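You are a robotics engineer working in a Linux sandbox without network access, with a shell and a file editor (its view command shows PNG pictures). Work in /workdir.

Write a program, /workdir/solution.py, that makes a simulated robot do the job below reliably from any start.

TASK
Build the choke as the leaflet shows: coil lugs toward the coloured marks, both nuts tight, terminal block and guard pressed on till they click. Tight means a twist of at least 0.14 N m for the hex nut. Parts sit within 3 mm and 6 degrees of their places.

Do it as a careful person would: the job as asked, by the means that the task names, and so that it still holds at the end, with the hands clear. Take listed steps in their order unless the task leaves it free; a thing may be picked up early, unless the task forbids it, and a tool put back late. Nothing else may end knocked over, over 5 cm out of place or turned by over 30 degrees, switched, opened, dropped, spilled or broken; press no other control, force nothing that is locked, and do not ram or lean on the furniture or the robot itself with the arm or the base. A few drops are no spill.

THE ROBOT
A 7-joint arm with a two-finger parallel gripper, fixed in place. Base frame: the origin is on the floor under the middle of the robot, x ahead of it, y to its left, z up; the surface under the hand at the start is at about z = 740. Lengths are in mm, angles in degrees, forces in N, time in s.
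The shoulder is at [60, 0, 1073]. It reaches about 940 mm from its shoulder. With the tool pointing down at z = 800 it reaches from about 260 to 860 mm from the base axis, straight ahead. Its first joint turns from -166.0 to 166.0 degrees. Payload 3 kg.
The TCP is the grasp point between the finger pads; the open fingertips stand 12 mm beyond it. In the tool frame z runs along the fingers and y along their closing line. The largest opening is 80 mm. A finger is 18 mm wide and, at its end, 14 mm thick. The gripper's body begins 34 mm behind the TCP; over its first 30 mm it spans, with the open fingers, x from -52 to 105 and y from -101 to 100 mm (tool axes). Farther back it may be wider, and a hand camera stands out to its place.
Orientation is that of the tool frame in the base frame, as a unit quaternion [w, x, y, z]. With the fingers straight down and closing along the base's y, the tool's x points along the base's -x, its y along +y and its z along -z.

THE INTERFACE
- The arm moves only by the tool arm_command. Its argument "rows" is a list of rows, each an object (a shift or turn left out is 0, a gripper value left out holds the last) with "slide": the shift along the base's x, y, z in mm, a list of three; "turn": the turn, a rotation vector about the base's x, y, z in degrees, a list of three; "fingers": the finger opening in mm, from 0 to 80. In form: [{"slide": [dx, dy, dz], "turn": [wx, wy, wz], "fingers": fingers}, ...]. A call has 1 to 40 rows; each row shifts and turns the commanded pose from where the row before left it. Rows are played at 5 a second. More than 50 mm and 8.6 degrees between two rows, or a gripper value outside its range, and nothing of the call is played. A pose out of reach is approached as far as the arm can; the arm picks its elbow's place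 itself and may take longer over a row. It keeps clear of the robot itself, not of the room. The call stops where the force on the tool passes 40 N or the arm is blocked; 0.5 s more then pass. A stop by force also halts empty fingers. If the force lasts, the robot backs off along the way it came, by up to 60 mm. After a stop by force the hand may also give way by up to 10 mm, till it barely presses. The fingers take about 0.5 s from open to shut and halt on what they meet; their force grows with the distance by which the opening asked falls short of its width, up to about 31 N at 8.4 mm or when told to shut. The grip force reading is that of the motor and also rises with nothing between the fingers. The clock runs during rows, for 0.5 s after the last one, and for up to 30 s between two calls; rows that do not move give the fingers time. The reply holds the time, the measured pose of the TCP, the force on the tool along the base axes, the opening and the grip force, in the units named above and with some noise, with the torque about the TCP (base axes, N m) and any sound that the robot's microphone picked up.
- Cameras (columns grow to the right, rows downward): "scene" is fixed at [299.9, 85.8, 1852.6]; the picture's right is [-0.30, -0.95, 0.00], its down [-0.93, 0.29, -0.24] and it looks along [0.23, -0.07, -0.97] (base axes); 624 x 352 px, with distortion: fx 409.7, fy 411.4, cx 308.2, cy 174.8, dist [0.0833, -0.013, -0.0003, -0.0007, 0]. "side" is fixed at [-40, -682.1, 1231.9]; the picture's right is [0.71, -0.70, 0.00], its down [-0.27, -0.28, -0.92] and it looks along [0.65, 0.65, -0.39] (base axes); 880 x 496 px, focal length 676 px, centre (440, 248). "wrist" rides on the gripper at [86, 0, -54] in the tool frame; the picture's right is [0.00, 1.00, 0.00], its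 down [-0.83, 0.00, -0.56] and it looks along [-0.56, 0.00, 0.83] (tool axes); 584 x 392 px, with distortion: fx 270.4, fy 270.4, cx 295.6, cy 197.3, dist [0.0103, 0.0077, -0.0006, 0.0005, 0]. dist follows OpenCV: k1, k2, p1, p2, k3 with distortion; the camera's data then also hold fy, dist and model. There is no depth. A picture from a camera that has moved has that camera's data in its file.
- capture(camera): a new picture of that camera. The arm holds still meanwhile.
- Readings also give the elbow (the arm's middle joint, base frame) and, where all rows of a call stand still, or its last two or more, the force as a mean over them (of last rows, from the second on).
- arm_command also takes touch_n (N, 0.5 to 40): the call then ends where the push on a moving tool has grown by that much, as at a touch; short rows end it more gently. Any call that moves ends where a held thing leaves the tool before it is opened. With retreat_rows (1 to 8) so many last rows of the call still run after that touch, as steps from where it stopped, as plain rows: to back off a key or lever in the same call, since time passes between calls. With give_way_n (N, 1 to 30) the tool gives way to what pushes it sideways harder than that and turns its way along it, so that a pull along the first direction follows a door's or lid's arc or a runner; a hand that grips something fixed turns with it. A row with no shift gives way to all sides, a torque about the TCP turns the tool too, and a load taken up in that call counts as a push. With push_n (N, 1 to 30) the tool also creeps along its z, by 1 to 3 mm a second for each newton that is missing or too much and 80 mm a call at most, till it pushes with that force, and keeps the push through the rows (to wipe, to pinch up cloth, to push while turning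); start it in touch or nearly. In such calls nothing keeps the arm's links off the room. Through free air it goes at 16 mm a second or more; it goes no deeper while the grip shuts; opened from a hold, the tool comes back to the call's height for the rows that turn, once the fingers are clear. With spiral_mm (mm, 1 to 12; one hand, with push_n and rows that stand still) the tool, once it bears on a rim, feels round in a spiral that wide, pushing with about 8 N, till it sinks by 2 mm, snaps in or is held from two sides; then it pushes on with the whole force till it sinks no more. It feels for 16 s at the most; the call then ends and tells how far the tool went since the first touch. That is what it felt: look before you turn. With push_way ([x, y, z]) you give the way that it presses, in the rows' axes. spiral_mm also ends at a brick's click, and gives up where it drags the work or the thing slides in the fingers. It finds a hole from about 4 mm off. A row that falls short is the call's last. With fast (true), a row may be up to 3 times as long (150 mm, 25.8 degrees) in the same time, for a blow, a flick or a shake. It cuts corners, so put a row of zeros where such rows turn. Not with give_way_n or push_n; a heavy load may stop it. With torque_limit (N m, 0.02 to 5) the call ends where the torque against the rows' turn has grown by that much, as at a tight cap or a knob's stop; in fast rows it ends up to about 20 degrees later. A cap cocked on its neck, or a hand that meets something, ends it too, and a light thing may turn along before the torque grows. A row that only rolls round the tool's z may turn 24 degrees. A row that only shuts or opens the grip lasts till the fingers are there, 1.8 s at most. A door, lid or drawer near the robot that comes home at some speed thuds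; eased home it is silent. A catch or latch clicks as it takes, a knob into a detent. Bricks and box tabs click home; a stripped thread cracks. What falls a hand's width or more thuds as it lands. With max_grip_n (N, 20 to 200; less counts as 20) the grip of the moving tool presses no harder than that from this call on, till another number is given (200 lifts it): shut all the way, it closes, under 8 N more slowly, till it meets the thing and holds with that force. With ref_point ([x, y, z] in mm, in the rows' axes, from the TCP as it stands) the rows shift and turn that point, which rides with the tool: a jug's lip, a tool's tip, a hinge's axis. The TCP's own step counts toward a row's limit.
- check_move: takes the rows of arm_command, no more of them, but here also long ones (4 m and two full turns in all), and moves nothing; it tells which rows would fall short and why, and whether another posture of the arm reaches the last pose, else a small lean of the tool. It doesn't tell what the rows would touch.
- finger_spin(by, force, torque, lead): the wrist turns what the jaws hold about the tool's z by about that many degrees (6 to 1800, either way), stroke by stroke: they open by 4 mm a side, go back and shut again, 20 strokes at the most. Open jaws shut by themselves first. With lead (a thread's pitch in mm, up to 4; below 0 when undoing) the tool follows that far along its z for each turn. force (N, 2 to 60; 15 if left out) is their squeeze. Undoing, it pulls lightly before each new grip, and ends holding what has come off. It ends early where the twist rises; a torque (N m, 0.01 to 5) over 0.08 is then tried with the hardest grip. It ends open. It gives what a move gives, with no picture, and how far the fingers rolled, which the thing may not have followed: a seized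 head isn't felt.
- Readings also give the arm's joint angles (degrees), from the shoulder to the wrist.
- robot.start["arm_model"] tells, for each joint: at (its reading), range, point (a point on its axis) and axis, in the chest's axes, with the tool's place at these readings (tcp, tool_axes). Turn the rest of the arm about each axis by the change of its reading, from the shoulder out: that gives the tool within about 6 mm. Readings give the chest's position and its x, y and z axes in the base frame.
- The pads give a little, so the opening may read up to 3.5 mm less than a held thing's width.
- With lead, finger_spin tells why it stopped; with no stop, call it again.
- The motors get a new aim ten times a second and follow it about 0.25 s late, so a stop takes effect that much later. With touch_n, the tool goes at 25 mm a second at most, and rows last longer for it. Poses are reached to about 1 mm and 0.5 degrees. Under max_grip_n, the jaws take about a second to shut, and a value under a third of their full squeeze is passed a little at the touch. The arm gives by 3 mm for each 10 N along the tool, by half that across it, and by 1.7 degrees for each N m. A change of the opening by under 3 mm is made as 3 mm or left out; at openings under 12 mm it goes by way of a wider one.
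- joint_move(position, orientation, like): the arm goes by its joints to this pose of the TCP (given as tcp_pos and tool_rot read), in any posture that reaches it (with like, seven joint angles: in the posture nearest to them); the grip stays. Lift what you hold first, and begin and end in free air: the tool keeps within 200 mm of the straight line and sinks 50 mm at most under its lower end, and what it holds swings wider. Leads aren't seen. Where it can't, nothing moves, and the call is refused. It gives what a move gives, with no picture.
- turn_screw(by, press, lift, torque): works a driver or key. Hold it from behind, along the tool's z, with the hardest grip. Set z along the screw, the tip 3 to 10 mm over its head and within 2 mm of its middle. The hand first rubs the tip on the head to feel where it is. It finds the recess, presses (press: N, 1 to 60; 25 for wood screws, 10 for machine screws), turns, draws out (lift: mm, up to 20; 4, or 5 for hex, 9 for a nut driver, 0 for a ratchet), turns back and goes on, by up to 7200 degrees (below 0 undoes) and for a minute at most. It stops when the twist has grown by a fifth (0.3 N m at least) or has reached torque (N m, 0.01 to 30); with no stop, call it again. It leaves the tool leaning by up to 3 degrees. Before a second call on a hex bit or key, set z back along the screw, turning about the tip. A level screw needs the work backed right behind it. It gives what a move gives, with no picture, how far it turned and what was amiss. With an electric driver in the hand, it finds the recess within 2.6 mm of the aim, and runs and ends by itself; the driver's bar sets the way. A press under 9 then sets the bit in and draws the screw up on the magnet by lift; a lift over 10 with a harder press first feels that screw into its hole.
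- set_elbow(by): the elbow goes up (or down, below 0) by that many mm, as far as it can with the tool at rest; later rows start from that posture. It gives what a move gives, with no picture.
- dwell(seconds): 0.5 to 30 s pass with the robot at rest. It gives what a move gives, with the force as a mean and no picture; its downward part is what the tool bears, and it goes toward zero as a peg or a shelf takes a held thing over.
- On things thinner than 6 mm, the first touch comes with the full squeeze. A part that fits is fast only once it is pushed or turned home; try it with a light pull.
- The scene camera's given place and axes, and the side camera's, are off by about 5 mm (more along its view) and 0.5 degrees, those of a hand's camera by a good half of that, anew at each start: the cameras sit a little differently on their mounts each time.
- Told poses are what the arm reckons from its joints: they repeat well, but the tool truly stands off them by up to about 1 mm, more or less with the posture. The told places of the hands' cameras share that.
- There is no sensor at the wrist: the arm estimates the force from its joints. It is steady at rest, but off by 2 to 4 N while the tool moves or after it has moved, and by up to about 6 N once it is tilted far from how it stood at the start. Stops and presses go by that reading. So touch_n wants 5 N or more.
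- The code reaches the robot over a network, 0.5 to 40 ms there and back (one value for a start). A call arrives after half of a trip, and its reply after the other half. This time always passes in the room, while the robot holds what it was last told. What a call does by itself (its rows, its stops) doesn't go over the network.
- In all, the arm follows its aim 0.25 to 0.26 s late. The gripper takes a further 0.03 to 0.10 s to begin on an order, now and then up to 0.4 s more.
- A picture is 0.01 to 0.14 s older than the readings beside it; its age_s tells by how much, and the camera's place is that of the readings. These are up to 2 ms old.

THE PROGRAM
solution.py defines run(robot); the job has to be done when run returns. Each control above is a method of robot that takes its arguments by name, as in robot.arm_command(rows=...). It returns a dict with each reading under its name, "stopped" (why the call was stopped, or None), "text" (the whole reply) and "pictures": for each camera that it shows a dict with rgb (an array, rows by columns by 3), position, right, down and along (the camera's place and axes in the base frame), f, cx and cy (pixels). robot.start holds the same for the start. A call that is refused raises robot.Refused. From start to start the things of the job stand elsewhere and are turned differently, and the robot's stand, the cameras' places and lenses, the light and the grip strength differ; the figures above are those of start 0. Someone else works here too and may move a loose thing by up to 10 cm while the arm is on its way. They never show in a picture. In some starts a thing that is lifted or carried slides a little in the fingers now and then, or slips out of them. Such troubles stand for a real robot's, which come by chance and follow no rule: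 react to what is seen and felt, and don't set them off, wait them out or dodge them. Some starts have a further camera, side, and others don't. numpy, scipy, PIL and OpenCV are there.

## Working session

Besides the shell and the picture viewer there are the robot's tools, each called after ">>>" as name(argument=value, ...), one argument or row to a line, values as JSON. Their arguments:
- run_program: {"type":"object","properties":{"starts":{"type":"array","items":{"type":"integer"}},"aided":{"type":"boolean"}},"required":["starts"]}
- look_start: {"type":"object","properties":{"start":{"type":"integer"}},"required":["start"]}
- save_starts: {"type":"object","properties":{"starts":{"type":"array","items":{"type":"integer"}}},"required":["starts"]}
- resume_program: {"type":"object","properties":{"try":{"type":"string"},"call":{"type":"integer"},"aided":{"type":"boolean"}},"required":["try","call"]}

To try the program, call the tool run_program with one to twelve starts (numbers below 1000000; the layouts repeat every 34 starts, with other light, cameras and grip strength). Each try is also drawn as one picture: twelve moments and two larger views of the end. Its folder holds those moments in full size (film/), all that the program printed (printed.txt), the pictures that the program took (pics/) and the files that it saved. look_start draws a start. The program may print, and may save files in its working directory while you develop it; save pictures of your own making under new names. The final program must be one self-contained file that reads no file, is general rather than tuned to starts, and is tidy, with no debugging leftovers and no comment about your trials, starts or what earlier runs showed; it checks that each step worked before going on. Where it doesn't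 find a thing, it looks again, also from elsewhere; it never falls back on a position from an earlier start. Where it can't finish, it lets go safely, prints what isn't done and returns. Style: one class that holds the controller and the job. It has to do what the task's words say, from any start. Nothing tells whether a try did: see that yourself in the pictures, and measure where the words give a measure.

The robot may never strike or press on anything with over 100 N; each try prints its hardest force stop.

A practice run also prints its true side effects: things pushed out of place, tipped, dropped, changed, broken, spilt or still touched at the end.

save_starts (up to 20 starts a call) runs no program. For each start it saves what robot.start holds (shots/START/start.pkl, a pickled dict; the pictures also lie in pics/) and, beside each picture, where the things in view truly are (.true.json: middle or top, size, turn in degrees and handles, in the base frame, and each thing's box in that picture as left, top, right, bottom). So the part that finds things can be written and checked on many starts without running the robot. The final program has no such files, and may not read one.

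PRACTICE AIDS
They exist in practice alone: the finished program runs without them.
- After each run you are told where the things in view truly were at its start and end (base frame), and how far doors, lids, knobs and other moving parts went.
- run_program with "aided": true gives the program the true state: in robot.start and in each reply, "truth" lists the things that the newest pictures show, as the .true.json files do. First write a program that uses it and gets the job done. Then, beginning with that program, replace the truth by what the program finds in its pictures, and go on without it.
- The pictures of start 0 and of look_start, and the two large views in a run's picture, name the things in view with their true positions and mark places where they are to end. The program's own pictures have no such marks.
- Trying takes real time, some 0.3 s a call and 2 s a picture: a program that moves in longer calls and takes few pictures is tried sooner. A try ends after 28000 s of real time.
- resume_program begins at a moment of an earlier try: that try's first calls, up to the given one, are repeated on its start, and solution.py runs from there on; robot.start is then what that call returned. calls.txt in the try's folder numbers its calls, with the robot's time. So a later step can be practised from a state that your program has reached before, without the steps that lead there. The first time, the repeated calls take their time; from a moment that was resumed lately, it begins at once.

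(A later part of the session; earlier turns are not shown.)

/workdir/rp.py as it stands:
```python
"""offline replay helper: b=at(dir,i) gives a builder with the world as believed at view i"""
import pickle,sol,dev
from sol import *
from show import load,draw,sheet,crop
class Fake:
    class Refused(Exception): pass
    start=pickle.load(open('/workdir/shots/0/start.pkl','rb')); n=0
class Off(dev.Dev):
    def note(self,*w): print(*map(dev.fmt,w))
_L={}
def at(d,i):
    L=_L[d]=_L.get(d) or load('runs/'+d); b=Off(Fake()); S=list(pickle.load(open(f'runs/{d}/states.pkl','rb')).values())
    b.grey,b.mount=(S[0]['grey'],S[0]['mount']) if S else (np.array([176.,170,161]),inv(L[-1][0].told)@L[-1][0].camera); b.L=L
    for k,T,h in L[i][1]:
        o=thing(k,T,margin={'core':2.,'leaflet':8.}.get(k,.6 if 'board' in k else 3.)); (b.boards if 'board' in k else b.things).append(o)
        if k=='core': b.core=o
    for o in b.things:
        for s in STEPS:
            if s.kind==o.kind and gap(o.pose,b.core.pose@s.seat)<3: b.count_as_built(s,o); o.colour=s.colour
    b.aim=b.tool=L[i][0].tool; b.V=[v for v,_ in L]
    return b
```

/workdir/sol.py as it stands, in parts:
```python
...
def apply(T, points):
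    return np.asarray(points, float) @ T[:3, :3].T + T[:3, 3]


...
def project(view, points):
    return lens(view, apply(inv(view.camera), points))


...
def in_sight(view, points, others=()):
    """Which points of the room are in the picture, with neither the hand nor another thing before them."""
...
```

>>> run_program(
  starts=[100,101,102,103,104,105,106,107,108,109,110,111],
  aided=false,
)

```text
start 100: the program ran to its end; ended at 1454 s after 826 calls; force stops 0; side effects: none; picture: runs/029_start100/film.png
truly, at the start (base frame, mm): choke core middle [490.0, 70.0, 808.0], turned -90.0 degrees; insulating collar middle [381.0, 579.0, 744.0], turned -169.0 degrees; insulating collar middle [304.0, 455.0, 751.0], turned -92.0 degrees; choke coil middle [388.0, 366.0, 771.0], turned 75.0 degrees; insulating collar middle [349.0, 183.0, 744.0], turned -102.0 degrees; insulating collar middle [631.0, 348.0, 748.0], turned -6.0 degrees; choke coil middle [300.0, 286.0, 769.0], turned 22.0 degrees; insulating collar middle [471.0, 244.0, 752.0], turned 148.0 degrees; insulating collar middle [585.0, 511.0, 750.0], turned 54.0 degrees; choke coil middle [595.0, 65.0, 763.0], turned 72.0 degrees; iron yoke middle [660.0, -228.0, 757.0], turned 3.0 degrees; clamp bar middle [617.0, -293.0, 755.0], turned 9.0 degrees; hex nut middle [410.0, -6.0, 746.0], turned 2.0 degrees; hex nut middle [478.0, -372.0, 754.0], turned -69.0 degrees; terminal block middle [380.0, 70.0, 752.0], turned -74.0 degrees; terminal guard middle [411.0, -398.0, 753.0], turned -41.0 degrees
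truly, at the end (base frame, mm): choke core middle [490.0, 70.0, 808.0], turned -90.0 degrees; insulating collar middle [490.0, 8.0, 826.0], turned -90.0 degrees; insulating collar middle [490.0, 132.0, 826.0], turned -90.0 degrees; choke coil middle [485.0, 132.0, 799.0], turned -90.0 degrees; insulating collar middle [490.0, 131.0, 772.0], turned 90.0 degrees; insulating collar middle [490.0, 70.0, 772.0], turned 90.0 degrees; choke coil middle [486.0, 70.0, 799.0], turned -90.0 degrees; insulating collar middle [490.0, 8.0, 772.0], turned 91.0 degrees; insulating collar middle [490.0, 70.0, 826.0], turned 90.0 degrees; choke coil middle [485.0, 8.0, 799.0], turned -90.0 degrees; iron yoke middle [490.0, 69.0, 842.0], turned -90.0 degrees; clamp bar middle [490.0, 71.0, 860.0], turned -90.0 degrees; hex nut middle [490.0, -35.0, 867.0], turned -107.0 degrees; hex nut middle [490.0, 175.0, 867.0], turned 163.0 degrees; terminal block middle [490.0, 71.0, 873.0], turned 90.0 degrees; terminal guard middle [490.0, 71.0, 882.0], turned 90.0 degrees
lower collar at the yellow mark: the collar slipped out of the fingers
green coil: the coil slipped out of the fingers
upper collar at the green mark: the collar slipped out of the fingers
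clamp bar: the bar slipped out of the fingers
The choke is built.

start 101: the program ran to its end; ended at 925 s after 620 calls; force stops 0; side effects: none; picture: runs/029_start101/film.png
truly, at the start (base frame, mm): choke core middle [466.0, 269.0, 808.0], turned -46.0 degrees; insulating collar middle [134.0, 622.0, 744.0], turned -83.0 degrees; insulating collar middle [310.0, 393.0, 752.0], turned 49.0 degrees; choke coil middle [265.0, 556.0, 771.0], turned -166.0 degrees; insulating collar middle [370.0, 450.0, 752.0], turned -26.0 degrees; insulating collar middle [181.0, 293.0, 750.0], turned -108.0 degrees; choke coil middle [396.0, 610.0, 763.0], turned 153.0 degrees; insulating collar middle [9.0, 504.0, 744.0], turned -27.0 degrees; insulating collar middle [490.0, 420.0, 744.0], turned 121.0 degrees; choke coil middle [582.0, 387.0, 763.0], turned -26.0 degrees; iron yoke middle [340.0, 204.0, 751.0], turned -95.0 degrees; clamp bar middle [732.0, -98.0, 755.0], turned -152.0 degrees; hex nut middle [559.0, 304.0, 746.0], turned 85.0 degrees; hex nut middle [409.0, 133.0, 746.0], turned -138.0 degrees; terminal block middle [778.0, 85.0, 760.0], turned -15.0 degrees; terminal guard middle [661.0, 306.0, 747.0], turned -9.0 degrees
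truly, at the end (base frame, mm): choke core middle [466.0, 269.0, 808.0], turned -45.0 degrees; insulating collar middle [423.0, 314.0, 826.0], turned 135.0 degrees; insulating collar middle [510.0, 226.0, 826.0], turned 135.0 degrees; choke coil middle [419.0, 310.0, 799.0], turned -45.0 degrees; insulating collar middle [466.0, 269.0, 772.0], turned 135.0 degrees; insulating collar middle [509.0, 225.0, 772.0], turned -45.0 degrees; choke coil middle [463.0, 266.0, 799.0], turned -45.0 degrees; insulating collar middle [466.0, 269.0, 826.0], turned 135.0 degrees; insulating collar middle [423.0, 314.0, 772.0], turned -45.0 degrees; choke coil middle [506.0, 222.0, 799.0], turned -45.0 degrees; iron yoke middle [466.0, 270.0, 842.0], turned 135.0 degrees; clamp bar middle [466.0, 270.0, 860.0], turned 134.0 degrees; hex nut middle [392.0, 344.0, 867.0], turned -76.0 degrees; hex nut middle [539.0, 195.0, 866.0], turned -139.0 degrees; terminal block middle [466.0, 270.0, 873.0], turned 134.0 degrees; terminal guard middle [466.0, 270.0, 882.0], turned 134.0 degrees
The choke is built.

start 102: the program ran to its end; ended at 939 s after 599 calls; force stops 0; side effects: none; picture: runs/029_start102/film.png
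truly, at the start (base frame, mm): choke core middle [562.0, -36.0, 808.0], turned -95.0 degrees; insulating collar middle [515.0, 238.0, 752.0], turned -23.0 degrees; insulating collar middle [710.0, -7.0, 744.0], turned -35.0 degrees; choke coil middle [573.0, 368.0, 771.0], turned 147.0 degrees; insulating collar middle [531.0, 163.0, 752.0], turned 11.0 degrees; insulating collar middle [409.0, 324.0, 748.0], turned 14.0 degrees; choke coil middle [749.0, 392.0, 767.0], turned -153.0 degrees; insulating collar middle [425.0, 4.0, 744.0], turned -130.0 degrees; insulating collar middle [699.0, 249.0, 752.0], turned 122.0 degrees; choke coil middle [670.0, -123.0, 763.0], turned 159.0 degrees; iron yoke middle [813.0, -345.0, 751.0], turned 120.0 degrees; clamp bar middle [663.0, -335.0, 755.0], turned -91.0 degrees; hex nut middle [604.0, -331.0, 754.0], turned -14.0 degrees; hex nut middle [596.0, -392.0, 754.0], turned 98.0 degrees; terminal block middle [491.0, -350.0, 760.0], turned 3.0 degrees; terminal guard middle [472.0, -260.0, 755.0], turned -91.0 degrees
truly, at the end (base frame, mm): choke core middle [562.0, -36.0, 808.0], turned -95.0 degrees; insulating collar middle [557.0, -97.0, 772.0], turned -95.0 degrees; insulating collar middle [562.0, -36.0, 772.0], turned 85.0 degrees; choke coil middle [564.0, 26.0, 799.0], turned -95.0 degrees; insulating collar middle [557.0, -98.0, 826.0], turned 85.0 degrees; insulating collar middle [562.0, -36.0, 826.0], turned -95.0 degrees; choke coil middle [557.0, -35.0, 799.0], turned -95.0 degrees; insulating collar middle [568.0, 25.0, 772.0], turned 85.0 degrees; insulating collar middle [568.0, 26.0, 826.0], turned -96.0 degrees; choke coil middle [552.0, -97.0, 799.0], turned -95.0 degrees; iron yoke middle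 [563.0, -36.0, 842.0], turned -95.0 degrees; clamp bar middle [563.0, -36.0, 860.0], turned 85.0 degrees; hex nut middle [572.0, 68.0, 867.0], turned -83.0 degrees; hex nut middle [552.0, -141.0, 867.0], turned -114.0 degrees; terminal block middle [563.0, -36.0, 873.0], turned -95.0 degrees; terminal guard middle [563.0, -36.0, 882.0], turned 85.0 degrees
The choke is built.

start 103: the program ran to its end; ended at 934 s after 611 calls; force stops 0; side effects: none; picture: runs/029_start103/film.png
truly, at the start (base frame, mm): choke core middle [320.0, -433.0, 808.0], turned -137.0 degrees; insulating collar middle [534.0, -30.0, 751.0], turned -4.0 degrees; insulating collar middle [480.0, -121.0, 752.0], turned -38.0 degrees; choke coil middle [698.0, -321.0, 763.0], turned -61.0 degrees; insulating collar middle [738.0, -162.0, 744.0], turned 147.0 degrees; insulating collar middle [264.0, -251.0, 744.0], turned -39.0 degrees; choke coil middle [421.0, -45.0, 763.0], turned 128.0 degrees; insulating collar middle [368.0, -114.0, 749.0], turned 118.0 degrees; insulating collar middle [208.0, -306.0, 744.0], turned 18.0 degrees; choke coil middle [592.0, -402.0, 763.0], turned -41.0 degrees; iron yoke middle [371.0, -623.0, 751.0], turned 55.0 degrees; clamp bar middle [-47.0, -744.0, 755.0], turned 138.0 degrees; hex nut middle [34.0, -467.0, 754.0], turned -48.0 degrees; hex nut middle [12.0, -668.0, 754.0], turned -74.0 degrees; terminal block middle [144.0, -406.0, 752.0], turned -71.0 degrees; terminal guard middle [111.0, -631.0, 755.0], turned 133.0 degrees
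truly, at the end (base frame, mm): choke core middle [320.0, -433.0, 808.0], turned -137.0 degrees; insulating collar middle [320.0, -433.0, 826.0], turned -137.0 degrees; insulating collar middle [365.0, -391.0, 826.0], turned 43.0 degrees; choke coil middle [362.0, -387.0, 799.0], turned -137.0 degrees; insulating collar middle [276.0, -475.0, 826.0], turned 43.0 degrees; insulating collar middle [320.0, -432.0, 772.0], turned 43.0 degrees; choke coil middle [317.0, -430.0, 799.0], turned -137.0 degrees; insulating collar middle [275.0, -475.0, 772.0], turned -137.0 degrees; insulating collar middle [365.0, -391.0, 772.0], turned -137.0 degrees; choke coil middle [272.0, -472.0, 799.0], turned -137.0 degrees; iron yoke middle [321.0, -433.0, 842.0], turned -137.0 degrees; clamp bar middle [321.0, -433.0, 860.0], turned -137.0 degrees; hex nut middle [397.0, -361.0, 867.0], turned 1.0 degrees; hex nut middle [243.0, -504.0, 867.0], turned -35.0 degrees; terminal block middle [321.0, -433.0, 873.0], turned 43.0 degrees; terminal guard middle [321.0, -433.0, 882.0], turned -137.0 degrees
clamp bar: the bar slipped out of the fingers
The choke is built.

start 104: the program ran to its end; ended at 913 s after 613 calls; force stops 0; side effects: none; picture: runs/029_start104/film.png
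truly, at the start (base frame, mm): choke core middle [472.0, 408.0, 808.0], turned 128.0 degrees; insulating collar middle [-77.0, 584.0, 744.0], turned 160.0 degrees; insulating collar middle [372.0, 557.0, 750.0], turned 56.0 degrees; choke coil middle [107.0, 434.0, 771.0], turned -177.0 degrees; insulating collar middle [304.0, 371.0, 744.0], turned -118.0 degrees; insulating collar middle [86.0, 576.0, 752.0], turned 19.0 degrees; choke coil middle [147.0, 734.0, 769.0], turned 107.0 degrees; insulating collar middle [245.0, 294.0, 744.0], turned -107.0 degrees; insulating collar middle [257.0, 566.0, 752.0], turned 104.0 degrees; choke coil middle [44.0, 681.0, 763.0], turned -169.0 degrees; iron yoke middle [721.0, 28.0, 757.0], turned 149.0 degrees; clamp bar middle [682.0, 229.0, 755.0], turned -63.0 degrees; hex nut middle [596.0, -103.0, 746.0], turned 64.0 degrees; hex nut middle [355.0, 221.0, 746.0], turned -62.0 degrees; terminal block middle [466.0, 178.0, 760.0], turned -73.0 degrees; terminal guard middle [626.0, 118.0, 755.0], turned -90.0 degrees
truly, at the end (base frame, mm): choke core middle [472.0, 408.0, 808.0], turned 128.0 degrees; insulating collar middle [433.0, 457.0, 826.0], turned -52.0 degrees; insulating collar middle [472.0, 409.0, 772.0], turned 128.0 degrees; choke coil middle [514.0, 362.0, 799.0], turned 128.0 degrees; insulating collar middle [510.0, 360.0, 772.0], turned -52.0 degrees; insulating collar middle [472.0, 408.0, 826.0], turned 128.0 degrees; choke coil middle [475.0, 411.0, 799.0], turned 128.0 degrees; insulating collar middle [434.0, 456.0, 772.0], turned 128.0 degrees; insulating collar middle [510.0, 360.0, 826.0], turned 128.0 degrees; choke coil middle [436.0, 459.0, 799.0], turned 128.0 degrees; iron yoke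 middle [472.0, 407.0, 842.0], turned 128.0 degrees; clamp bar middle [472.0, 408.0, 860.0], turned -52.0 degrees; hex nut middle [537.0, 326.0, 867.0], turned -35.0 degrees; hex nut middle [407.0, 490.0, 867.0], turned 115.0 degrees; terminal block middle [472.0, 408.0, 873.0], turned -52.0 degrees; terminal guard middle [472.0, 408.0, 882.0], turned -52.0 degrees
lower collar at the green mark: something has been moved
The choke is built.

start 105: the program ran to its end; ended at 981 s after 627 calls; force stops 0; side effects: none; picture: runs/029_start105/film.png
truly, at the start (base frame, mm): choke core middle [485.0, 365.0, 808.0], turned -43.0 degrees; insulating collar middle [299.0, 370.0, 744.0], turned 102.0 degrees; insulating collar middle [134.0, 544.0, 752.0], turned -130.0 degrees; choke coil middle [317.0, 688.0, 771.0], turned 137.0 degrees; insulating collar middle [88.0, 618.0, 752.0], turned 162.0 degrees; insulating collar middle [566.0, 546.0, 744.0], turned 17.0 degrees; choke coil middle [260.0, 577.0, 771.0], turned -95.0 degrees; insulating collar middle [412.0, 277.0, 744.0], turned -85.0 degrees; insulating collar middle [596.0, 437.0, 744.0], turned -147.0 degrees; choke coil middle [442.0, 758.0, 763.0], turned 141.0 degrees; iron yoke middle [824.0, -33.0, 756.0], turned 170.0 degrees; clamp bar middle [749.0, 355.0, 747.0], turned 151.0 degrees; hex nut middle [639.0, 222.0, 754.0], turned 62.0 degrees; hex nut middle [817.0, 139.0, 754.0], turned 94.0 degrees; terminal block middle [735.0, 125.0, 760.0], turned -47.0 degrees; terminal guard middle [865.0, 72.0, 753.0], turned -175.0 degrees
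truly, at the end (base frame, mm): choke core middle [485.0, 365.0, 808.0], turned -43.0 degrees; insulating collar middle [530.0, 324.0, 772.0], turned 137.0 degrees; insulating collar middle [485.0, 365.0, 826.0], turned 137.0 degrees; choke coil middle [436.0, 404.0, 799.0], turned -43.0 degrees; insulating collar middle [530.0, 324.0, 826.0], turned 137.0 degrees; insulating collar middle [440.0, 408.0, 826.0], turned -43.0 degrees; choke coil middle [482.0, 363.0, 799.0], turned -43.0 degrees; insulating collar middle [440.0, 408.0, 772.0], turned 137.0 degrees; insulating collar middle [485.0, 366.0, 772.0], turned 136.0 degrees; choke coil middle [527.0, 320.0, 799.0], turned -43.0 degrees; iron yoke middle [485.0, 366.0, 842.0], turned -43.0 degrees; clamp bar middle [485.0, 366.0, 860.0], turned -43.0 degrees; hex nut middle [408.0, 437.0, 867.0], turned -20.0 degrees; hex nut middle [562.0, 294.0, 867.0], turned -122.0 degrees; terminal block middle [485.0, 366.0, 873.0], turned 137.0 degrees; terminal guard middle [485.0, 366.0, 882.0], turned 137.0 degrees
The choke is built.

start 106: the program ran to its end; ended at 951 s after 608 calls; force stops 0; side effects: none; picture: runs/029_start106/film.png
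truly, at the start (base frame, mm): choke core middle [551.0, 380.0, 808.0], turned -54.0 degrees; insulating collar middle [420.0, 553.0, 752.0], turned 81.0 degrees; insulating collar middle [234.0, 727.0, 744.0], turned -45.0 degrees; choke coil middle [524.0, 604.0, 763.0], turned -152.0 degrees; insulating collar middle [116.0, 550.0, 751.0], turned 42.0 degrees; insulating collar middle [601.0, 538.0, 744.0], turned 72.0 degrees; choke coil middle [255.0, 438.0, 771.0], turned 111.0 degrees; insulating collar middle [389.0, 267.0, 744.0], turned -48.0 degrees; insulating collar middle [163.0, 617.0, 749.0], turned 39.0 degrees; choke coil middle [352.0, 807.0, 763.0], turned -27.0 degrees; iron yoke middle [766.0, 187.0, 759.0], turned 141.0 degrees; clamp bar middle [803.0, 213.0, 755.0], turned -43.0 degrees; hex nut middle [557.0, 230.0, 746.0], turned 121.0 degrees; hex nut middle [835.0, 306.0, 746.0], turned 33.0 degrees; terminal block middle [754.0, -61.0, 758.0], turned 142.0 degrees; terminal guard middle [520.0, 133.0, 753.0], turned 134.0 degrees
truly, at the end (base frame, mm): choke core middle [551.0, 380.0, 808.0], turned -54.0 degrees; insulating collar middle [588.0, 330.0, 772.0], turned 126.0 degrees; insulating collar middle [587.0, 330.0, 826.0], turned -54.0 degrees; choke coil middle [512.0, 428.0, 799.0], turned -54.0 degrees; insulating collar middle [552.0, 380.0, 826.0], turned -54.0 degrees; insulating collar middle [516.0, 431.0, 772.0], turned -54.0 degrees; choke coil middle [547.0, 378.0, 799.0], turned -54.0 degrees; insulating collar middle [551.0, 380.0, 772.0], turned 127.0 degrees; insulating collar middle [515.0, 430.0, 826.0], turned -55.0 degrees; choke coil middle [584.0, 328.0, 799.0], turned -54.0 degrees; iron yoke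 middle [552.0, 380.0, 842.0], turned -54.0 degrees; clamp bar middle [551.0, 381.0, 860.0], turned 126.0 degrees; hex nut middle [490.0, 466.0, 867.0], turned 144.0 degrees; hex nut middle [612.0, 295.0, 867.0], turned -7.0 degrees; terminal block middle [551.0, 381.0, 873.0], turned -55.0 degrees; terminal guard middle [551.0, 381.0, 882.0], turned -55.0 degrees
The choke is built.

start 107: the program ran to its end; ended at 1057 s after 671 calls; force stops 0; side effects: none; picture: runs/029_start107/film.png
truly, at the start (base frame, mm): choke core middle [403.0, 431.0, 808.0], turned -45.0 degrees; insulating collar middle [248.0, 370.0, 744.0], turned -61.0 degrees; insulating collar middle [83.0, 682.0, 752.0], turned 128.0 degrees; choke coil middle [140.0, 621.0, 771.0], turned 81.0 degrees; insulating collar middle [-12.0, 654.0, 749.0], turned 55.0 degrees; insulating collar middle [348.0, 679.0, 749.0], turned -28.0 degrees; choke coil middle [390.0, 289.0, 763.0], turned -85.0 degrees; insulating collar middle [291.0, 277.0, 744.0], turned -134.0 degrees; insulating collar middle [322.0, 768.0, 744.0], turned 146.0 degrees; choke coil middle [435.0, 595.0, 763.0], turned 68.0 degrees; iron yoke middle [668.0, 288.0, 759.0], turned -90.0 degrees; clamp bar middle [673.0, 100.0, 755.0], turned -52.0 degrees; hex nut middle [566.0, 158.0, 754.0], turned -35.0 degrees; hex nut middle [603.0, 441.0, 746.0], turned -152.0 degrees; terminal block middle [502.0, 482.0, 752.0], turned -31.0 degrees; terminal guard middle [740.0, 169.0, 755.0], turned -162.0 degrees
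truly, at the end (base frame, mm): choke core middle [403.0, 431.0, 808.0], turned -45.0 degrees; insulating collar middle [359.0, 475.0, 772.0], turned 135.0 degrees; insulating collar middle [359.0, 475.0, 826.0], turned -45.0 degrees; choke coil middle [356.0, 472.0, 799.0], turned -45.0 degrees; insulating collar middle [403.0, 431.0, 826.0], turned -45.0 degrees; insulating collar middle [446.0, 387.0, 772.0], turned -45.0 degrees; choke coil middle [400.0, 428.0, 799.0], turned -44.0 degrees; insulating collar middle [403.0, 432.0, 772.0], turned 135.0 degrees; insulating collar middle [446.0, 388.0, 826.0], turned -45.0 degrees; choke coil middle [443.0, 384.0, 799.0], turned -45.0 degrees; iron yoke middle [403.0, 431.0, 842.0], turned 135.0 degrees; clamp bar middle [403.0, 431.0, 860.0], turned 135.0 degrees; hex nut middle [477.0, 357.0, 867.0], turned 2.0 degrees; hex nut middle [329.0, 506.0, 867.0], turned -144.0 degrees; terminal block middle [403.0, 431.0, 873.0], turned -45.0 degrees; terminal guard middle [403.0, 431.0, 882.0], turned 134.0 degrees
lower collar at the yellow mark: the collar slipped out of the fingers
lower collar at the red mark: the collar slipped out of the fingers
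The choke is built.

start 108: the program ran to its end; ended at 477 s after 239 calls; force stops 0; side effects: none; picture: runs/029_start108/film.png
truly, at the start (base frame, mm): choke core middle [457.0, -360.0, 808.0], turned -48.0 degrees; insulating collar middle [672.0, -183.0, 752.0], turned -16.0 degrees; insulating collar middle [596.0, -45.0, 751.0], turned 12.0 degrees; choke coil middle [744.0, -388.0, 763.0], turned -41.0 degrees; insulating collar middle [852.0, -34.0, 744.0], turned -55.0 degrees; insulating collar middle [876.0, -111.0, 744.0], turned -43.0 degrees; choke coil middle [906.0, -200.0, 767.0], turned -41.0 degrees; insulating collar middle [482.0, -138.0, 748.0], turned -50.0 degrees; insulating collar middle [809.0, -293.0, 749.0], turned 17.0 degrees; choke coil middle [749.0, -227.0, 771.0], turned -45.0 degrees; iron yoke middle [350.0, -654.0, 759.0], turned -121.0 degrees; clamp bar middle [188.0, -643.0, 754.0], turned 67.0 degrees; hex nut middle [411.0, -463.0, 754.0], turned 37.0 degrees; hex nut middle [60.0, -545.0, 746.0], turned 81.0 degrees; terminal block middle [622.0, -458.0, 752.0], turned -99.0 degrees; terminal guard middle [563.0, -302.0, 747.0], turned -74.0 degrees
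truly, at the end (base frame, mm): choke core middle [457.0, -360.0, 808.0], turned -48.0 degrees; insulating collar middle [457.0, -360.0, 772.0], turned 132.0 degrees; insulating collar middle [498.0, -406.0, 771.0], turned 132.0 degrees; choke coil middle [412.0, -317.0, 799.0], turned -48.0 degrees; insulating collar middle [852.0, -34.0, 744.0], turned -55.0 degrees; insulating collar middle [614.0, -98.0, 752.0], turned 0.0 degrees; choke coil middle [1000.0, -196.0, 763.0], turned -30.0 degrees; insulating collar middle [416.0, -314.0, 772.0], turned -49.0 degrees; insulating collar middle [809.0, -293.0, 749.0], turned 17.0 degrees; choke coil middle [749.0, -227.0, 771.0], turned -45.0 degrees; iron yoke middle [350.0, -654.0, 759.0], turned -121.0 degrees; clamp bar middle [188.0, -643.0, 754.0], turned 67.0 degrees; hex nut middle [411.0, -463.0, 754.0], turned 37.0 degrees; hex nut middle [60.0, -545.0, 746.0], turned 81.0 degrees; terminal block middle [622.0, -458.0, 752.0], turned -99.0 degrees; terminal guard middle [563.0, -302.0, 747.0], turned -74.0 degrees
green coil: something has been moved
green coil: the coil lies so that the hand cannot take it
green coil: the coil lies so that the hand cannot take it
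green coil: the coil lies so that the hand cannot take it
green coil: the coil lies so that the hand cannot take it
green coil: the coil lies so that the hand cannot take it
green coil: the coil lies so that the hand cannot take it
green coil: the coil lies so that the hand cannot take it
Not done: green coil, red coil, upper collar at the yellow mark, upper collar at the green mark, upper collar at the red mark, iron yoke, clamp bar, nut at the yellow end, nut at the red end, terminal block, terminal guard

start 109: the program ran to its end; ended at 1067 s after 690 calls; force stops 0; side effects: none; picture: runs/029_start109/film.png
truly, at the start (base frame, mm): choke core middle [618.0, 66.0, 808.0], turned -90.0 degrees; insulating collar middle [528.0, 448.0, 752.0], turned -20.0 degrees; insulating collar middle [386.0, 180.0, 744.0], turned -121.0 degrees; choke coil middle [673.0, 328.0, 771.0], turned 23.0 degrees; insulating collar middle [389.0, 381.0, 749.0], turned -23.0 degrees; insulating collar middle [728.0, 193.0, 744.0], turned 135.0 degrees; choke coil middle [600.0, 568.0, 763.0], turned -59.0 degrees; insulating collar middle [617.0, 235.0, 752.0], turned -106.0 degrees; insulating collar middle [726.0, 45.0, 744.0], turned -137.0 degrees; choke coil middle [559.0, 362.0, 771.0], turned 52.0 degrees; iron yoke middle [490.0, 86.0, 751.0], turned -127.0 degrees; clamp bar middle [492.0, -441.0, 747.0], turned -164.0 degrees; hex nut middle [615.0, -203.0, 754.0], turned 36.0 degrees; hex nut middle [840.0, -209.0, 746.0], turned 120.0 degrees; terminal block middle [408.0, -44.0, 752.0], turned -7.0 degrees; terminal guard middle [681.0, -237.0, 755.0], turned 103.0 degrees
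truly, at the end (base frame, mm): choke core middle [618.0, 66.0, 808.0], turned -90.0 degrees; insulating collar middle [617.0, 4.0, 826.0], turned -90.0 degrees; insulating collar middle [618.0, 128.0, 826.0], turned 90.0 degrees; choke coil middle [613.0, 128.0, 799.0], turned -90.0 degrees; insulating collar middle [618.0, 65.0, 826.0], turned -90.0 degrees; insulating collar middle [617.0, 65.0, 772.0], turned -90.0 degrees; choke coil middle [613.0, 66.0, 799.0], turned -90.0 degrees; insulating collar middle [618.0, 4.0, 772.0], turned -90.0 degrees; insulating collar middle [618.0, 127.0, 772.0], turned 90.0 degrees; choke coil middle [614.0, 4.0, 799.0], turned -90.0 degrees; iron yoke middle [618.0, 65.0, 842.0], turned 90.0 degrees; clamp bar middle [618.0, 66.0, 860.0], turned 90.0 degrees; hex nut middle [618.0, 171.0, 867.0], turned -73.0 degrees; hex nut middle [617.0, -39.0, 867.0], turned 77.0 degrees; terminal block middle [618.0, 66.0, 873.0], turned -90.0 degrees; terminal guard middle [618.0, 66.0, 882.0], turned -90.0 degrees
lower collar at the yellow mark: something has been moved
upper collar at the green mark: the collar was not held so that it could go on
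clamp bar: the bar slipped out of the fingers
The choke is built.

start 110: the program ran to its end; ended at 1056 s after 678 calls; force stops 0; side effects: none; picture: runs/029_start110/film.png
truly, at the start (base frame, mm): choke core middle [403.0, 382.0, 808.0], turned -45.0 degrees; insulating collar middle [67.0, 581.0, 751.0], turned 156.0 degrees; insulating collar middle [277.0, 818.0, 752.0], turned 0.0 degrees; choke coil middle [188.0, 609.0, 771.0], turned 49.0 degrees; insulating collar middle [84.0, 759.0, 744.0], turned 58.0 degrees; insulating collar middle [320.0, 323.0, 744.0], turned -158.0 degrees; choke coil middle [513.0, 468.0, 763.0], turned 89.0 degrees; insulating collar middle [262.0, 662.0, 752.0], turned -106.0 degrees; insulating collar middle [165.0, 472.0, 752.0], turned -140.0 degrees; choke coil middle [365.0, 601.0, 771.0], turned 134.0 degrees; iron yoke middle [677.0, 28.0, 752.0], turned -139.0 degrees; clamp bar middle [821.0, 220.0, 755.0], turned -41.0 degrees; hex nut middle [693.0, 290.0, 754.0], turned 148.0 degrees; hex nut middle [785.0, 0.0, 746.0], turned -6.0 degrees; terminal block middle [663.0, 141.0, 760.0], turned -178.0 degrees; terminal guard middle [560.0, 274.0, 755.0], turned -144.0 degrees
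truly, at the end (base frame, mm): choke core middle [403.0, 381.0, 808.0], turned -45.0 degrees; insulating collar middle [359.0, 426.0, 826.0], turned -45.0 degrees; insulating collar middle [403.0, 382.0, 826.0], turned -45.0 degrees; choke coil middle [356.0, 422.0, 799.0], turned -45.0 degrees; insulating collar middle [446.0, 338.0, 826.0], turned 136.0 degrees; insulating collar middle [359.0, 425.0, 772.0], turned 135.0 degrees; choke coil middle [399.0, 378.0, 799.0], turned -44.0 degrees; insulating collar middle [447.0, 338.0, 772.0], turned -44.0 degrees; insulating collar middle [403.0, 382.0, 772.0], turned 135.0 degrees; choke coil middle [444.0, 335.0, 799.0], turned -45.0 degrees; iron yoke middle [403.0, 382.0, 842.0], turned 135.0 degrees; clamp bar middle [403.0, 382.0, 860.0], turned 135.0 degrees; hex nut middle [328.0, 455.0, 867.0], turned -90.0 degrees; hex nut middle [477.0, 308.0, 867.0], turned 178.0 degrees; terminal block middle [403.0, 382.0, 873.0], turned 135.0 degrees; terminal guard middle [403.0, 382.0, 882.0], turned 135.0 degrees
The choke is built.

start 111: the program ran to its end; ended at 1015 s after 656 calls; force stops 0; side effects: none; picture: runs/029_start111/film.png
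truly, at the start (base frame, mm): choke core middle [416.0, 356.0, 808.0], turned -43.0 degrees; insulating collar middle [96.0, 535.0, 752.0], turned 32.0 degrees; insulating collar middle [250.0, 532.0, 752.0], turned 0.0 degrees; choke coil middle [68.0, 679.0, 771.0], turned 117.0 degrees; insulating collar middle [377.0, 230.0, 744.0], turned -26.0 degrees; insulating collar middle [105.0, 741.0, 751.0], turned -137.0 degrees; choke coil middle [344.0, 751.0, 763.0], turned 159.0 degrees; insulating collar middle [539.0, 485.0, 744.0], turned 70.0 degrees; insulating collar middle [293.0, 287.0, 744.0], turned -171.0 degrees; choke coil middle [143.0, 639.0, 771.0], turned -49.0 degrees; iron yoke middle [672.0, 320.0, 759.0], turned 48.0 degrees; clamp bar middle [624.0, 65.0, 755.0], turned -43.0 degrees; hex nut middle [737.0, 115.0, 754.0], turned -4.0 degrees; hex nut middle [717.0, 168.0, 754.0], turned 96.0 degrees; terminal block middle [820.0, 322.0, 752.0], turned 143.0 degrees; terminal guard middle [434.0, 169.0, 755.0], turned 19.0 degrees
truly, at the end (base frame, mm): choke core middle [416.0, 356.0, 808.0], turned -43.0 degrees; insulating collar middle [371.0, 398.0, 826.0], turned -43.0 degrees; insulating collar middle [461.0, 314.0, 772.0], turned 138.0 degrees; choke coil middle [367.0, 394.0, 799.0], turned -43.0 degrees; insulating collar middle [462.0, 314.0, 826.0], turned 137.0 degrees; insulating collar middle [416.0, 356.0, 826.0], turned 137.0 degrees; choke coil middle [413.0, 353.0, 799.0], turned -43.0 degrees; insulating collar middle [416.0, 356.0, 772.0], turned -43.0 degrees; insulating collar middle [371.0, 398.0, 772.0], turned 137.0 degrees; choke coil middle [459.0, 311.0, 799.0], turned -43.0 degrees; iron yoke middle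 [417.0, 356.0, 842.0], turned -43.0 degrees; clamp bar middle [416.0, 356.0, 860.0], turned 137.0 degrees; hex nut middle [493.0, 285.0, 867.0], turned 122.0 degrees; hex nut middle [339.0, 427.0, 867.0], turned -25.0 degrees; terminal block middle [416.0, 356.0, 873.0], turned -43.0 degrees; terminal guard middle [416.0, 356.0, 882.0], turned -43.0 degrees
lower collar at the yellow mark: something has been moved
The choke is built.
```

View /workdir/runs/029_start108/film.png

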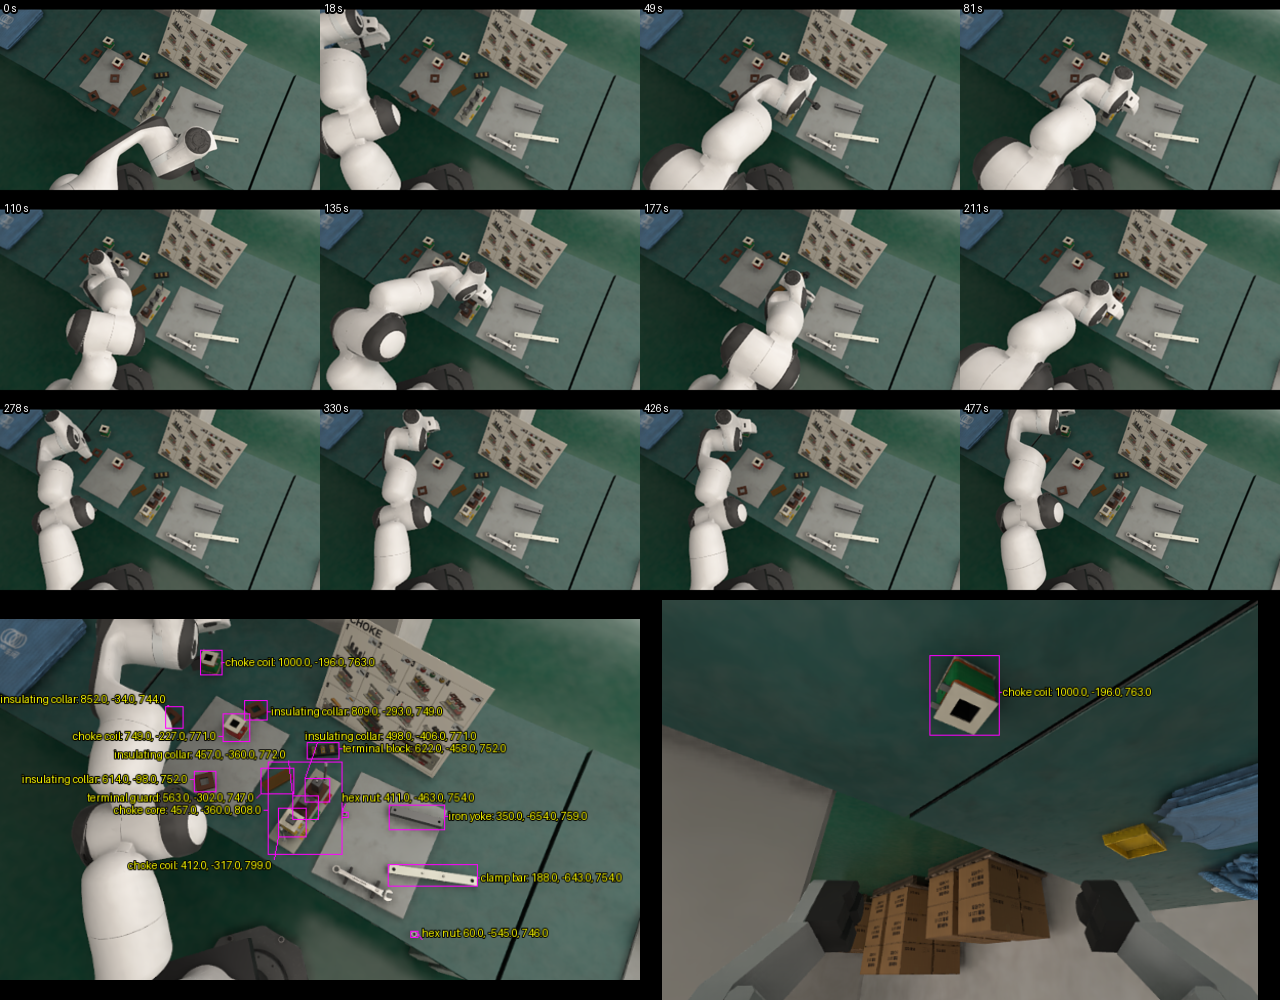

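```bash
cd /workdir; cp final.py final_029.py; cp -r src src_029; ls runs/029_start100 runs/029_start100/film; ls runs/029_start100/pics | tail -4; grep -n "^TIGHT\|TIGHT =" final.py
```

```text
runs/029_start100:
calls.txt
film
film.png
pics
printed.txt
solution.py

runs/029_start100/film:
00_0s.png
01_41s.png
02_102s.png
03_165s.png
04_231s.png
05_321s.png
06_504s.png
07_707s.png
08_920s.png
09_1083s.png
10_1264s.png
11_1454s.png
871_wrist.json
871_wrist.png
881_wrist.json
881_wrist.png
231:TIGHT = .18  # N m, with a reserve
```

```bash
cd /workdir; cat > ends.py <<'E'
"""contact sheet of the last program pictures that show the core"""
import sys,glob,cv2,numpy as np
tiles=[]
for d in sorted(glob.glob(f'runs/{sys.argv[1]}_start*')):
    f=sorted(glob.glob(d+'/pics/*_wrist.png'),key=lambda p:int(p.split('/')[-1].split('_')[0]))[-1]
    im=cv2.resize(cv2.imread(f)[::-1,::-1],(440,295),interpolation=cv2.INTER_AREA)
    cv2.putText(im,d.split('start')[1],(5,20),0,.7,(0,255,255),2); tiles.append(im)
while len(tiles)%3: tiles.append(tiles[0]*0)
cv2.imwrite('v/a.png',np.vstack([np.hstack(tiles[i:i+3]) for i in range(0,len(tiles),3)]))
E
python ends.py 029; grep -il "crack\|thud" runs/029*/calls.txt runs/029*/printed.txt; head -3 runs/029_start100/calls.txt | cut -c1-200
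```

```text
1 3.4 s arm_command
2 3.4 s capture
3 5.6 s arm_command
```

View /workdir/v/a.png

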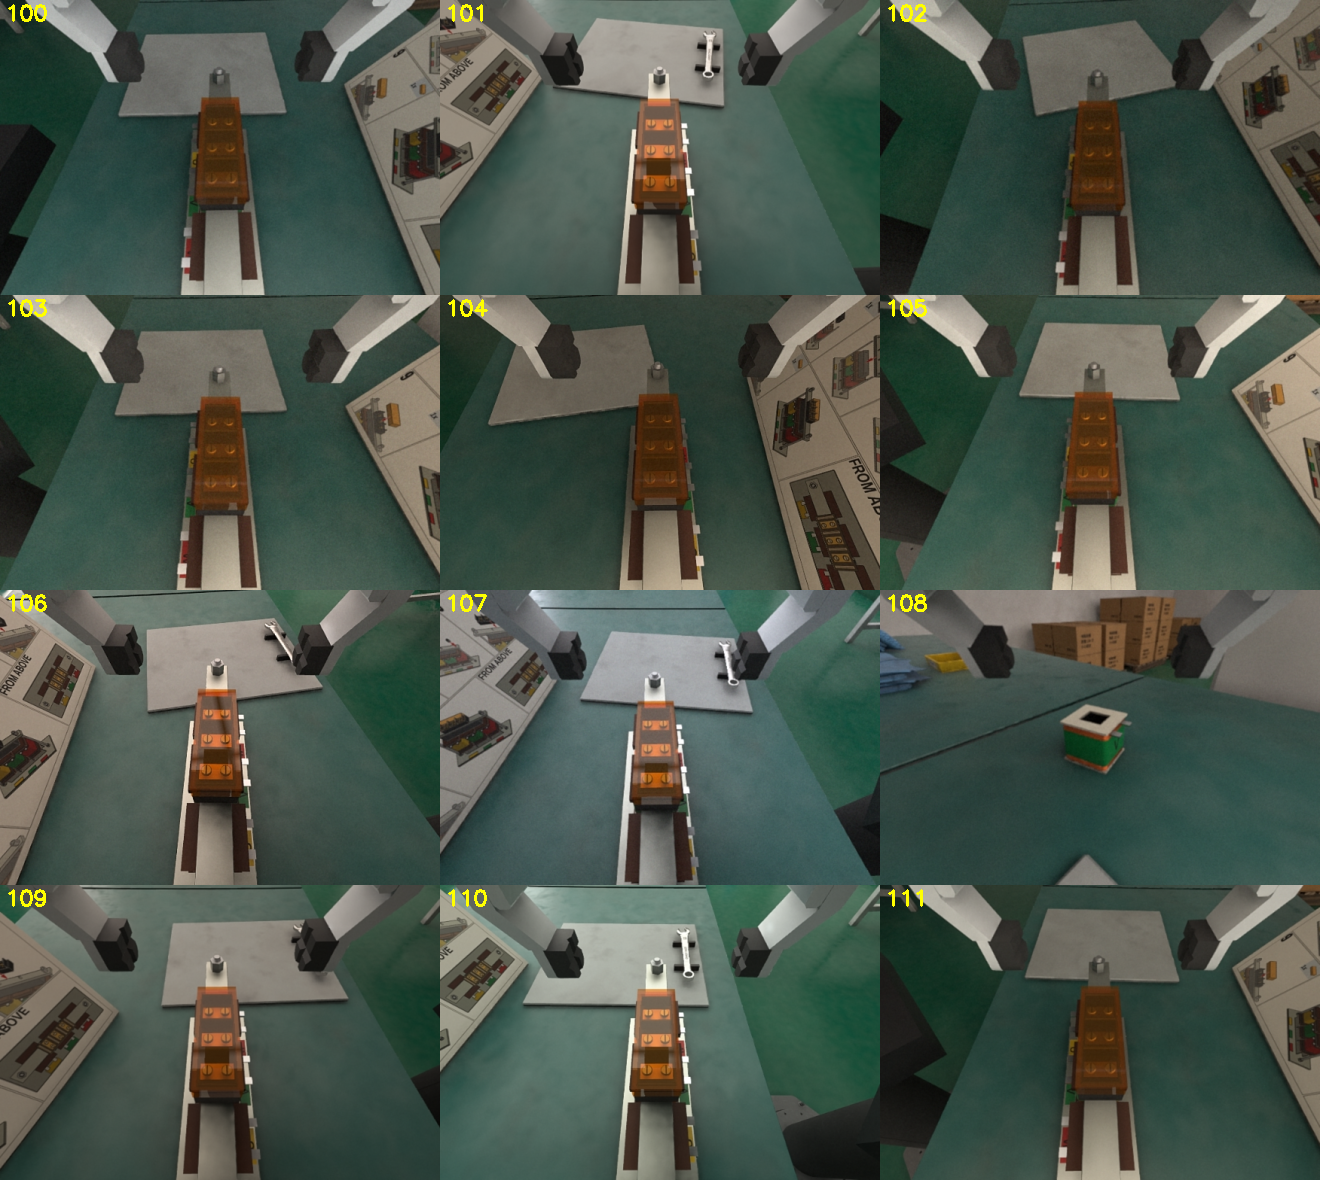

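```bash
cd /workdir; export OMP_NUM_THREADS=1; cat > x.py <<'E'
from rp import *
import glob
best=[]
for d in ('028_start71','028_start72','028_start73','028_start75','028_start77','028_start78'):
    b=at(d,30); lf=[o for o in b.things if o.kind=='leaflet']
    if not lf: continue
    lf=lf[0]
    for i,v in enumerate(b.V):
        P=apply(lf.pose,lf.shape.frame); s=in_sight(v,P).mean()
        if s>.8: best.append((cv2.contourArea(cv2.convexHull(project(v,P).astype(np.float32))),d,i,v,lf))
best.sort(key=lambda t:-t[0]); print([(int(a),d,i) for a,d,i,_,_ in best[:4]])
v=best[0][3]
cv2.imwrite('v/a.png',cv2.resize(v.rgb[::-1,::-1,::-1],None,fx=2.4,fy=2.4,interpolation=cv2.INTER_LANCZOS4))
E
python x.py; ls v pics | head -60 | tr '\n' ' '
```

```text
[(28783, '028_start78', 190)]
pics:  v: a.png b.png c.png coilres.pkl coils.pkl dry.txt f_bar.png f_block.png f_coil.png f_collar.png f_core.png f_guard.png f_nut.png f_yoke.png keepnew m0.png m1.png m2.png new1.pkl new10.pkl new11.pkl new12.pkl new13.pkl new14.pkl new15.pkl new16.pkl new17.pkl new18.pkl new19.pkl new2.pkl new20.pkl new21.pkl new22.pkl new23.pkl new24.pkl new25.pkl new26.pkl new27.pkl new28.pkl new29.pkl new3.pkl new30.pkl new31.pkl new32.pkl new33.pkl new4.pkl new5.pkl new6.pkl new7.pkl new8.pkl new9.pkl o.txt ph.pkl state0.pkl state1.pkl state10.pkl state11.pkl 
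```

View /workdir/v/a.png

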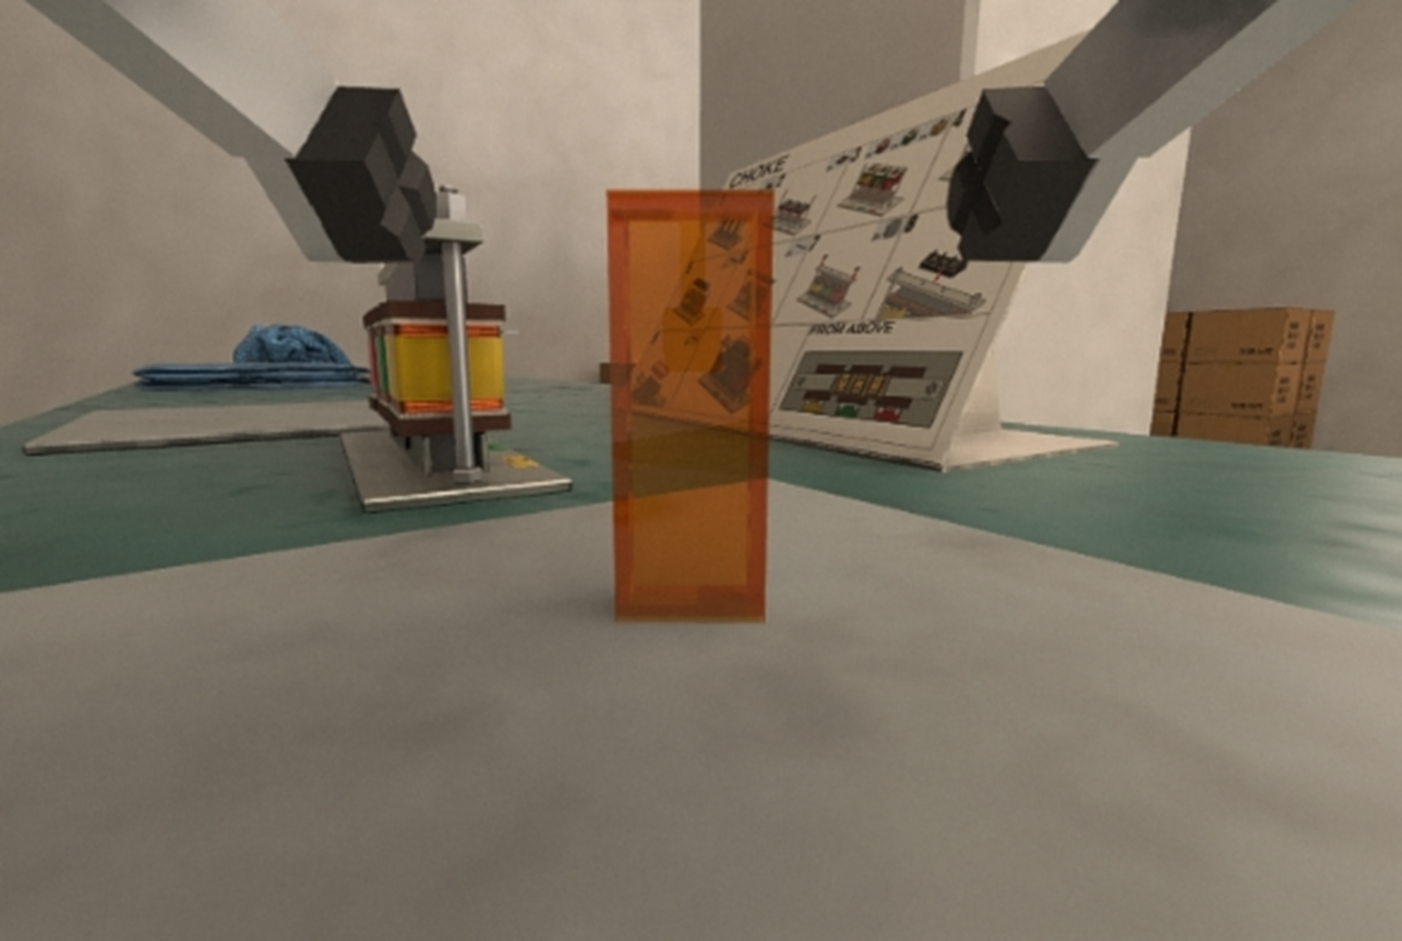

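```bash
cd /workdir; cat devsol.py; cp devsol.py solution.py; for d in runs/020_start6 runs/023_start6; do grep -n "gone\|found coil" $d/notes.txt | cut -c1-130 | head -8; done
```

```text
import sys; sys.path.insert(0,'/workdir')
from dev import run
10:58 c40 v18 cpu7 found coil yellow [ 747.12 -384.01  763.66   -0.09    0.11  -40.76] 0.89 1.56
11:58 c40 v18 cpu7 found coil red [ 752.94 -223.97  771.08    0.01   -1.45  -44.65] 0.81 1.32
12:58 c40 v18 cpu7 found coil green [ 908.97 -196.66  767.61    3.53    9.88  -40.86] 0.79 1.31
90:270 c176 v59 cpu21 found coil green [ 973.69 -271.94  763.19   -0.21   -0.06  -41.79] 0.80 1.36
12:55 c38 v16 cpu6 found coil yellow [ 747.15 -383.82  763.57    0.03    0.    -40.53] 0.87 1.46
13:55 c38 v16 cpu6 found coil red [ 752.47 -223.71  771.2    -0.16   -0.53  -44.77] 0.80 1.31
14:55 c38 v16 cpu6 found coil green [ 908.79 -196.33  767.75    3.64    9.94  -40.9 ] 0.83 1.41
```

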